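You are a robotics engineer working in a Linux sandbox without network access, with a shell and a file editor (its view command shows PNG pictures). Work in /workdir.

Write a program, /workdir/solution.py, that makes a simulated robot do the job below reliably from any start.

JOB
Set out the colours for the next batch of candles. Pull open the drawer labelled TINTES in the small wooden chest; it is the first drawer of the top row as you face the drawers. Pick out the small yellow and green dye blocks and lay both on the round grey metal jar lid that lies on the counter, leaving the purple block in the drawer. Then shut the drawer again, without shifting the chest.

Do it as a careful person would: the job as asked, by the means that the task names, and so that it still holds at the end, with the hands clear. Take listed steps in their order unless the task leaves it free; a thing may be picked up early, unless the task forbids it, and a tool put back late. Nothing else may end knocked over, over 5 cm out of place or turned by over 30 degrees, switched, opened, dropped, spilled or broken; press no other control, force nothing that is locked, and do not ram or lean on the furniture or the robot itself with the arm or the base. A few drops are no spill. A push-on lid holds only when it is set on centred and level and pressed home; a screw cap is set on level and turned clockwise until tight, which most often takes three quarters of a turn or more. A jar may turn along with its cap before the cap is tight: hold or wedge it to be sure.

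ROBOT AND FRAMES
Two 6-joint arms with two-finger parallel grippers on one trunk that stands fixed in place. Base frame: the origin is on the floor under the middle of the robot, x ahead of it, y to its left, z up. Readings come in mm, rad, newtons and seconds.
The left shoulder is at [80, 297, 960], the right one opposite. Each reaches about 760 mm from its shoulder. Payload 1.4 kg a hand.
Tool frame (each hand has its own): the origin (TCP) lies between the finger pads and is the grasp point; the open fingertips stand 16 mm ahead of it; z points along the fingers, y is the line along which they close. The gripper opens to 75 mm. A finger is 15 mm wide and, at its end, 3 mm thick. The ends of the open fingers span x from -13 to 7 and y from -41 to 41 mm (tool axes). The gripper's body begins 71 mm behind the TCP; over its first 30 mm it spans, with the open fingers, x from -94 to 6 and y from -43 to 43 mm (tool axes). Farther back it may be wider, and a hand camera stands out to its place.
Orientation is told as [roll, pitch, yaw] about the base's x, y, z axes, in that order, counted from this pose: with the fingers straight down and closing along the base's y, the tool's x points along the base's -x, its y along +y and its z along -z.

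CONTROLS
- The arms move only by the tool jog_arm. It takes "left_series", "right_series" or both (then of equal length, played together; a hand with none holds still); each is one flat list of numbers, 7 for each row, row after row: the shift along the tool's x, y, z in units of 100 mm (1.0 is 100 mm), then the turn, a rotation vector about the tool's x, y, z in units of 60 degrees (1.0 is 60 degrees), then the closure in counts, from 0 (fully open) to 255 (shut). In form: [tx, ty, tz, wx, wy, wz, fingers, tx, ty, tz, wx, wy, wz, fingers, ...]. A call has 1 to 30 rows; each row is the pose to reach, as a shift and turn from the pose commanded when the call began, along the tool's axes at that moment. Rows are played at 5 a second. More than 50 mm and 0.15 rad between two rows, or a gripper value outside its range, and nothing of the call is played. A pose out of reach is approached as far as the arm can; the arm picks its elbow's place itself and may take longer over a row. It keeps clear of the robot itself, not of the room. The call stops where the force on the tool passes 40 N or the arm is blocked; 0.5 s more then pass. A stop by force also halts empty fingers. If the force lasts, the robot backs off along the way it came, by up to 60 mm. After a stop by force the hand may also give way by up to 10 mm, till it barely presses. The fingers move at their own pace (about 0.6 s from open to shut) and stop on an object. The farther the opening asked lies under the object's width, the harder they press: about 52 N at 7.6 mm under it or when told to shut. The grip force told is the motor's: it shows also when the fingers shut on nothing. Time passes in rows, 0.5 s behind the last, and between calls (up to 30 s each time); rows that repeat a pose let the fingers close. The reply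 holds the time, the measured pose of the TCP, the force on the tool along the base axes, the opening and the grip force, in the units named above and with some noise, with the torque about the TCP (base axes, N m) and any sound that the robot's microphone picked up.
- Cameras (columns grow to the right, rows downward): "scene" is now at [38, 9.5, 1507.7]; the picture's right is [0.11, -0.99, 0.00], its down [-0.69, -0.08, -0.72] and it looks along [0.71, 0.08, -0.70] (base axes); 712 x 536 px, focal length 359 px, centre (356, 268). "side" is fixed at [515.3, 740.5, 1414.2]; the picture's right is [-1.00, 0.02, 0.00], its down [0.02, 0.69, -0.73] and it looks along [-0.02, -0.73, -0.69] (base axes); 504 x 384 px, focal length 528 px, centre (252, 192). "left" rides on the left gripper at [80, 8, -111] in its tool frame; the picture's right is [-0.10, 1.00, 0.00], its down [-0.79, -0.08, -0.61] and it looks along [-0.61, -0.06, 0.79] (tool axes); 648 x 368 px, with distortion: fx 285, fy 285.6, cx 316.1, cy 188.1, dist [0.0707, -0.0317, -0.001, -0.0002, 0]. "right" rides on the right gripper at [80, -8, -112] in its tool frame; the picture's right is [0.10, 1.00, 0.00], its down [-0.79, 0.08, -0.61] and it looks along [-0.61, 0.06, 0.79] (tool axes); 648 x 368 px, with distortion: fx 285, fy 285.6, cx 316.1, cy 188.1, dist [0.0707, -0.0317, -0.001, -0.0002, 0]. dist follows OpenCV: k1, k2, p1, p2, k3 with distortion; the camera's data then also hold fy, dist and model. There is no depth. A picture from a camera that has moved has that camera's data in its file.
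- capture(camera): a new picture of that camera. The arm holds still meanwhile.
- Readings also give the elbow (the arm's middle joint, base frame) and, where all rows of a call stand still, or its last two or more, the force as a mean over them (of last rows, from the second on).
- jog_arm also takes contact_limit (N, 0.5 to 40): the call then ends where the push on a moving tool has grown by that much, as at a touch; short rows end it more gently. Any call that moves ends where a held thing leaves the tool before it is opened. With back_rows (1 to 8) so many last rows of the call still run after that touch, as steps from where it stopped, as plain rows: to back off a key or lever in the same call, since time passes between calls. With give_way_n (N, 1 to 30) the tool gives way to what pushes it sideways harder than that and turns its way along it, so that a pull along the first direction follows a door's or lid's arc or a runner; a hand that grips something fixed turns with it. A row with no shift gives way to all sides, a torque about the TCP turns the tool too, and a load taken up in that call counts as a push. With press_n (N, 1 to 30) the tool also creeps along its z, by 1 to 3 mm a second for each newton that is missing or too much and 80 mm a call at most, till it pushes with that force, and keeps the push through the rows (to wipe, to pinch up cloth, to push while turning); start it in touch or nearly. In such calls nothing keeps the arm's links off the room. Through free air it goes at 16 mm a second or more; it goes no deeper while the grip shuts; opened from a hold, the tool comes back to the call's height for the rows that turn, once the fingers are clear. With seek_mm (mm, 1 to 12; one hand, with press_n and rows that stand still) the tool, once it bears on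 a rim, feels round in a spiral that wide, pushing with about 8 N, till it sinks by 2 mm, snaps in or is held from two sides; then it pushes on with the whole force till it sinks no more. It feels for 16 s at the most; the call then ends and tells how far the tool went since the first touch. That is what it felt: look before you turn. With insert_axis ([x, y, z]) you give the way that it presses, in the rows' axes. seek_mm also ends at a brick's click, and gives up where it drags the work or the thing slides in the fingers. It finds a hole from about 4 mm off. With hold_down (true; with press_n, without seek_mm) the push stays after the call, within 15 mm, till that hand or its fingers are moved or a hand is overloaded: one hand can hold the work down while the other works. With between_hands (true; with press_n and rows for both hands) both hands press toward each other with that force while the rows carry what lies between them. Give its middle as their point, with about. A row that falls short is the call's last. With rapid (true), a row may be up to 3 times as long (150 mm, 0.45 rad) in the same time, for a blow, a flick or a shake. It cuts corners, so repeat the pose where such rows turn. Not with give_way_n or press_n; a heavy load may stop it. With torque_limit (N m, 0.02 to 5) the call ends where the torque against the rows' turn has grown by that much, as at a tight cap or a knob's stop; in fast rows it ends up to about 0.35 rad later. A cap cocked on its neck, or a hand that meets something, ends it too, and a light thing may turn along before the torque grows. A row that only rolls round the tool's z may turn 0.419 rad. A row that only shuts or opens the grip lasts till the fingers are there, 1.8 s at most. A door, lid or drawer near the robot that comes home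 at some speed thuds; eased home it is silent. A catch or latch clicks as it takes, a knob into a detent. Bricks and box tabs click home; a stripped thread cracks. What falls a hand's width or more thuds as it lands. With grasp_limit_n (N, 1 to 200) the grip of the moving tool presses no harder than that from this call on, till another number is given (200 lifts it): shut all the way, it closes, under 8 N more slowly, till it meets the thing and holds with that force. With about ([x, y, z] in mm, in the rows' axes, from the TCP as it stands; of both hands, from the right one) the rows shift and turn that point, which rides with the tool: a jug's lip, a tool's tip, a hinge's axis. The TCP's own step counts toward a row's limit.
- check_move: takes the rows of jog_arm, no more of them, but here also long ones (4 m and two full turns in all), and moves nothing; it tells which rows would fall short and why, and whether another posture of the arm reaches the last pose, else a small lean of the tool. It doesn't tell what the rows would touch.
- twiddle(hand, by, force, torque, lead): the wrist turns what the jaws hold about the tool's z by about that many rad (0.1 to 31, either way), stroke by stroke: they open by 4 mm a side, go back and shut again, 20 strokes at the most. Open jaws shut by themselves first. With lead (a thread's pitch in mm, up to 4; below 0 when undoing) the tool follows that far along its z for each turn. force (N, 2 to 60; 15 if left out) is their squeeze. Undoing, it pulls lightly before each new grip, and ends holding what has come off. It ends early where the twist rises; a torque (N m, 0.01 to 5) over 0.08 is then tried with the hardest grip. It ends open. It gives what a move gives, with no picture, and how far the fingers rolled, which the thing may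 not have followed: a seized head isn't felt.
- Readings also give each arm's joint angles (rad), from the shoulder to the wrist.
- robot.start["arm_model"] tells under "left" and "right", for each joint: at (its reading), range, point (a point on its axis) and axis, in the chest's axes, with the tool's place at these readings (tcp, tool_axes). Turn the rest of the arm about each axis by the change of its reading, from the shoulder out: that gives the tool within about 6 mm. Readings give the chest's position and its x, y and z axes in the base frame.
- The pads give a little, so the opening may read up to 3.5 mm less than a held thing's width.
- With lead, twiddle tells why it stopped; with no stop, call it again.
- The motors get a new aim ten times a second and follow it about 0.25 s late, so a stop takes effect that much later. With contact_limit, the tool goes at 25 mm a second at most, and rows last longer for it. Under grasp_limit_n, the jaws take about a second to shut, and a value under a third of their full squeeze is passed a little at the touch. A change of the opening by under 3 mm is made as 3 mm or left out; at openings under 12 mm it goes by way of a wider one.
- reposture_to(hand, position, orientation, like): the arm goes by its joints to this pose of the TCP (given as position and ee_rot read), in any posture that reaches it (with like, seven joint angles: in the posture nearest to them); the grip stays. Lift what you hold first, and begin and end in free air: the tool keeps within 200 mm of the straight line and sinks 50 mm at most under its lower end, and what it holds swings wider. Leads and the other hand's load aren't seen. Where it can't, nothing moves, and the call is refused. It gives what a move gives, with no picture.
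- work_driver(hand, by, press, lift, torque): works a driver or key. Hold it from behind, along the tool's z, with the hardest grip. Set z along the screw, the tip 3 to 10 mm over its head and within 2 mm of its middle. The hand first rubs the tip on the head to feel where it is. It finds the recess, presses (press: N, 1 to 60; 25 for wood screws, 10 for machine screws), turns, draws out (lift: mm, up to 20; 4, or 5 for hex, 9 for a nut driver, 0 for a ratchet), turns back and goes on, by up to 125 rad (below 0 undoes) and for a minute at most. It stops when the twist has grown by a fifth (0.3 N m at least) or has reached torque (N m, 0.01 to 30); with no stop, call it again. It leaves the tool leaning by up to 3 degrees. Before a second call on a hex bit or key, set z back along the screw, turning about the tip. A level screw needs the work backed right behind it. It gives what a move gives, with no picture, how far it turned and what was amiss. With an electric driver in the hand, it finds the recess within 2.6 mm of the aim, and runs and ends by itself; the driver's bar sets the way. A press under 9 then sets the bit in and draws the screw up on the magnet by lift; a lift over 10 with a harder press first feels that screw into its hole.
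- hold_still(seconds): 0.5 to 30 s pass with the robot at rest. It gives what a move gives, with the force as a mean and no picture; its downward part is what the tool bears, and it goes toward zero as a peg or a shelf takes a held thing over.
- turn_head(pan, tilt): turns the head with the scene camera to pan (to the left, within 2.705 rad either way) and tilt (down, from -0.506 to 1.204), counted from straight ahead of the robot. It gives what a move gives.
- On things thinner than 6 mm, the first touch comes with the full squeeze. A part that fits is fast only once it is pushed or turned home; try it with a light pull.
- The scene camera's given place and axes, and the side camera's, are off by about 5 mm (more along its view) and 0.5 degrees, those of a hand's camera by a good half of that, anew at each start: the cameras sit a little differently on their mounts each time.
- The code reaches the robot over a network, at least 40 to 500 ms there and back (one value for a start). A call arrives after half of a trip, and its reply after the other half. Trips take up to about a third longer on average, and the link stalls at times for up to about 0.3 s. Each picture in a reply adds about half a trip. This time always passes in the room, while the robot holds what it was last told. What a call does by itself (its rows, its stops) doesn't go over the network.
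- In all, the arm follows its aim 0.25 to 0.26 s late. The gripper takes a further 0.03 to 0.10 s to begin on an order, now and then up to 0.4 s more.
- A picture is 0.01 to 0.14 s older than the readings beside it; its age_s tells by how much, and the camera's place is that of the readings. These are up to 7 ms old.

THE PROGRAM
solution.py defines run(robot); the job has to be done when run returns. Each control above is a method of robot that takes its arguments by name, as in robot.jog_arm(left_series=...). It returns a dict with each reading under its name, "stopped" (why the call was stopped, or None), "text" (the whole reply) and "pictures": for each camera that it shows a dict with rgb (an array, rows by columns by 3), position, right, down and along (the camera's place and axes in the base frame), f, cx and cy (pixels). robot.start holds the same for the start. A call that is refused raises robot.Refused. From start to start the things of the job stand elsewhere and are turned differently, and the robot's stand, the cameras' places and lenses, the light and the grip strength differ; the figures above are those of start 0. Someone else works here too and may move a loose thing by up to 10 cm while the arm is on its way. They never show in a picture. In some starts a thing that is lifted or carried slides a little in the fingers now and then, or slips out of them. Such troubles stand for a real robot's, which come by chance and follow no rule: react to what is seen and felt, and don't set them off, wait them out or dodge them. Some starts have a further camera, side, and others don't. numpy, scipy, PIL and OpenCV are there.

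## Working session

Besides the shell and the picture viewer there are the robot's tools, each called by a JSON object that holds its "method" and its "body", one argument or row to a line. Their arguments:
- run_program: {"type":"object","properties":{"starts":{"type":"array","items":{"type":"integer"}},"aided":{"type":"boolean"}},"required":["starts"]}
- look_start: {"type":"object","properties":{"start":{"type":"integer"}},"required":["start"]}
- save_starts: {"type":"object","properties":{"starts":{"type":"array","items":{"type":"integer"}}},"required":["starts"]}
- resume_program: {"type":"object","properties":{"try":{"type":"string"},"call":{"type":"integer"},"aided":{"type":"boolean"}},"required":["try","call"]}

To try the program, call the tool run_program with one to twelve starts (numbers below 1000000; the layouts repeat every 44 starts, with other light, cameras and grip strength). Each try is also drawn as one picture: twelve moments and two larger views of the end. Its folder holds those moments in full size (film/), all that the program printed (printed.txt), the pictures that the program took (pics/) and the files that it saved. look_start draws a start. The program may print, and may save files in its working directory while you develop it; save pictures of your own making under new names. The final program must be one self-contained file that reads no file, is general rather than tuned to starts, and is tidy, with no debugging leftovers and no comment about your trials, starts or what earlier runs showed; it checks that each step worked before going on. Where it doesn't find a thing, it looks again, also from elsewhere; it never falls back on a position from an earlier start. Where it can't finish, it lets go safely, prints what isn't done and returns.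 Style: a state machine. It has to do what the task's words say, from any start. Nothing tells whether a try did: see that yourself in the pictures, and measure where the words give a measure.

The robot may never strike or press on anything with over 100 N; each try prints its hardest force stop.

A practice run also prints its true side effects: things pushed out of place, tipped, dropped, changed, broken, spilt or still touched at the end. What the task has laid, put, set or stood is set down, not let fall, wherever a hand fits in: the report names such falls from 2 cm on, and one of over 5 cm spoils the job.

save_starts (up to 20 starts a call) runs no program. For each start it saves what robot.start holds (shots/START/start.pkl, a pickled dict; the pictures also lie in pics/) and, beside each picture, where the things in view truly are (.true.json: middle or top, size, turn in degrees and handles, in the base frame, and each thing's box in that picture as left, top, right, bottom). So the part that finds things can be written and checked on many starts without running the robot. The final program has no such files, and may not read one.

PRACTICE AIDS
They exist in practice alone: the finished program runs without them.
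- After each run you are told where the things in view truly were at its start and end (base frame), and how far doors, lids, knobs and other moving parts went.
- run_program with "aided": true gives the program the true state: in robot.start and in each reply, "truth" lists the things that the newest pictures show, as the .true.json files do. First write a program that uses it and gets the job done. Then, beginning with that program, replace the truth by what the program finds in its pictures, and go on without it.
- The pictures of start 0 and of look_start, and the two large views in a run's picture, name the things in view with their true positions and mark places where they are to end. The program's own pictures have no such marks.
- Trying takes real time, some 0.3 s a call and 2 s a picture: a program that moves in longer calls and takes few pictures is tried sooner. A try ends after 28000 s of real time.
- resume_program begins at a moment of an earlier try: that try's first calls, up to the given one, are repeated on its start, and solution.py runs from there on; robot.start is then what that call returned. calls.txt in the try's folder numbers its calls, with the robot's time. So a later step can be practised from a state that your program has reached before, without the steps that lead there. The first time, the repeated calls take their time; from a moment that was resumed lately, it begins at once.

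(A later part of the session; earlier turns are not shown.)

View /workdir/runs/043_start3063/film.png

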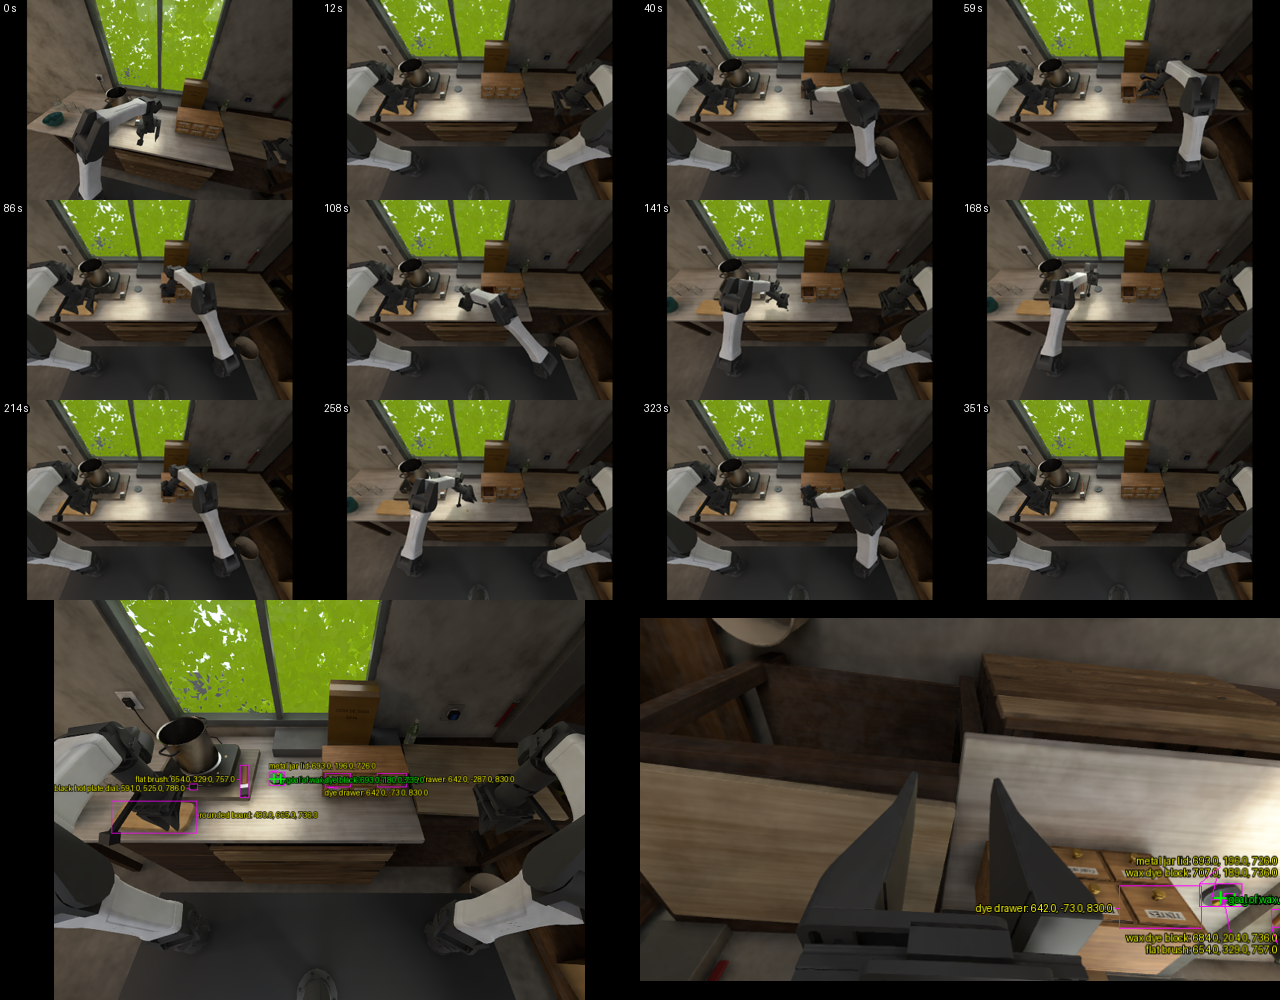

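View /workdir/runs/043_start3054/film.png

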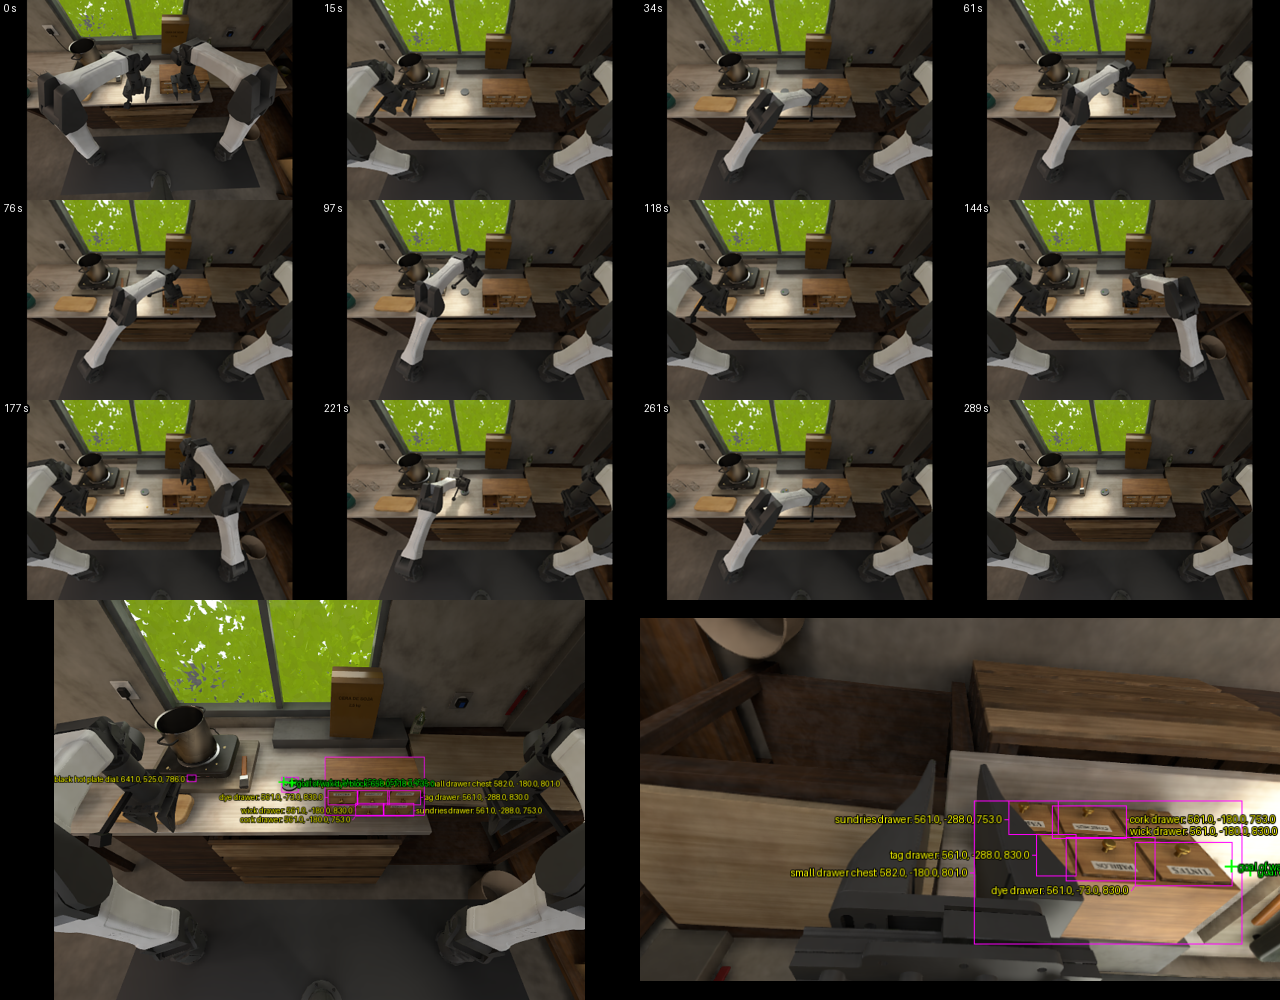

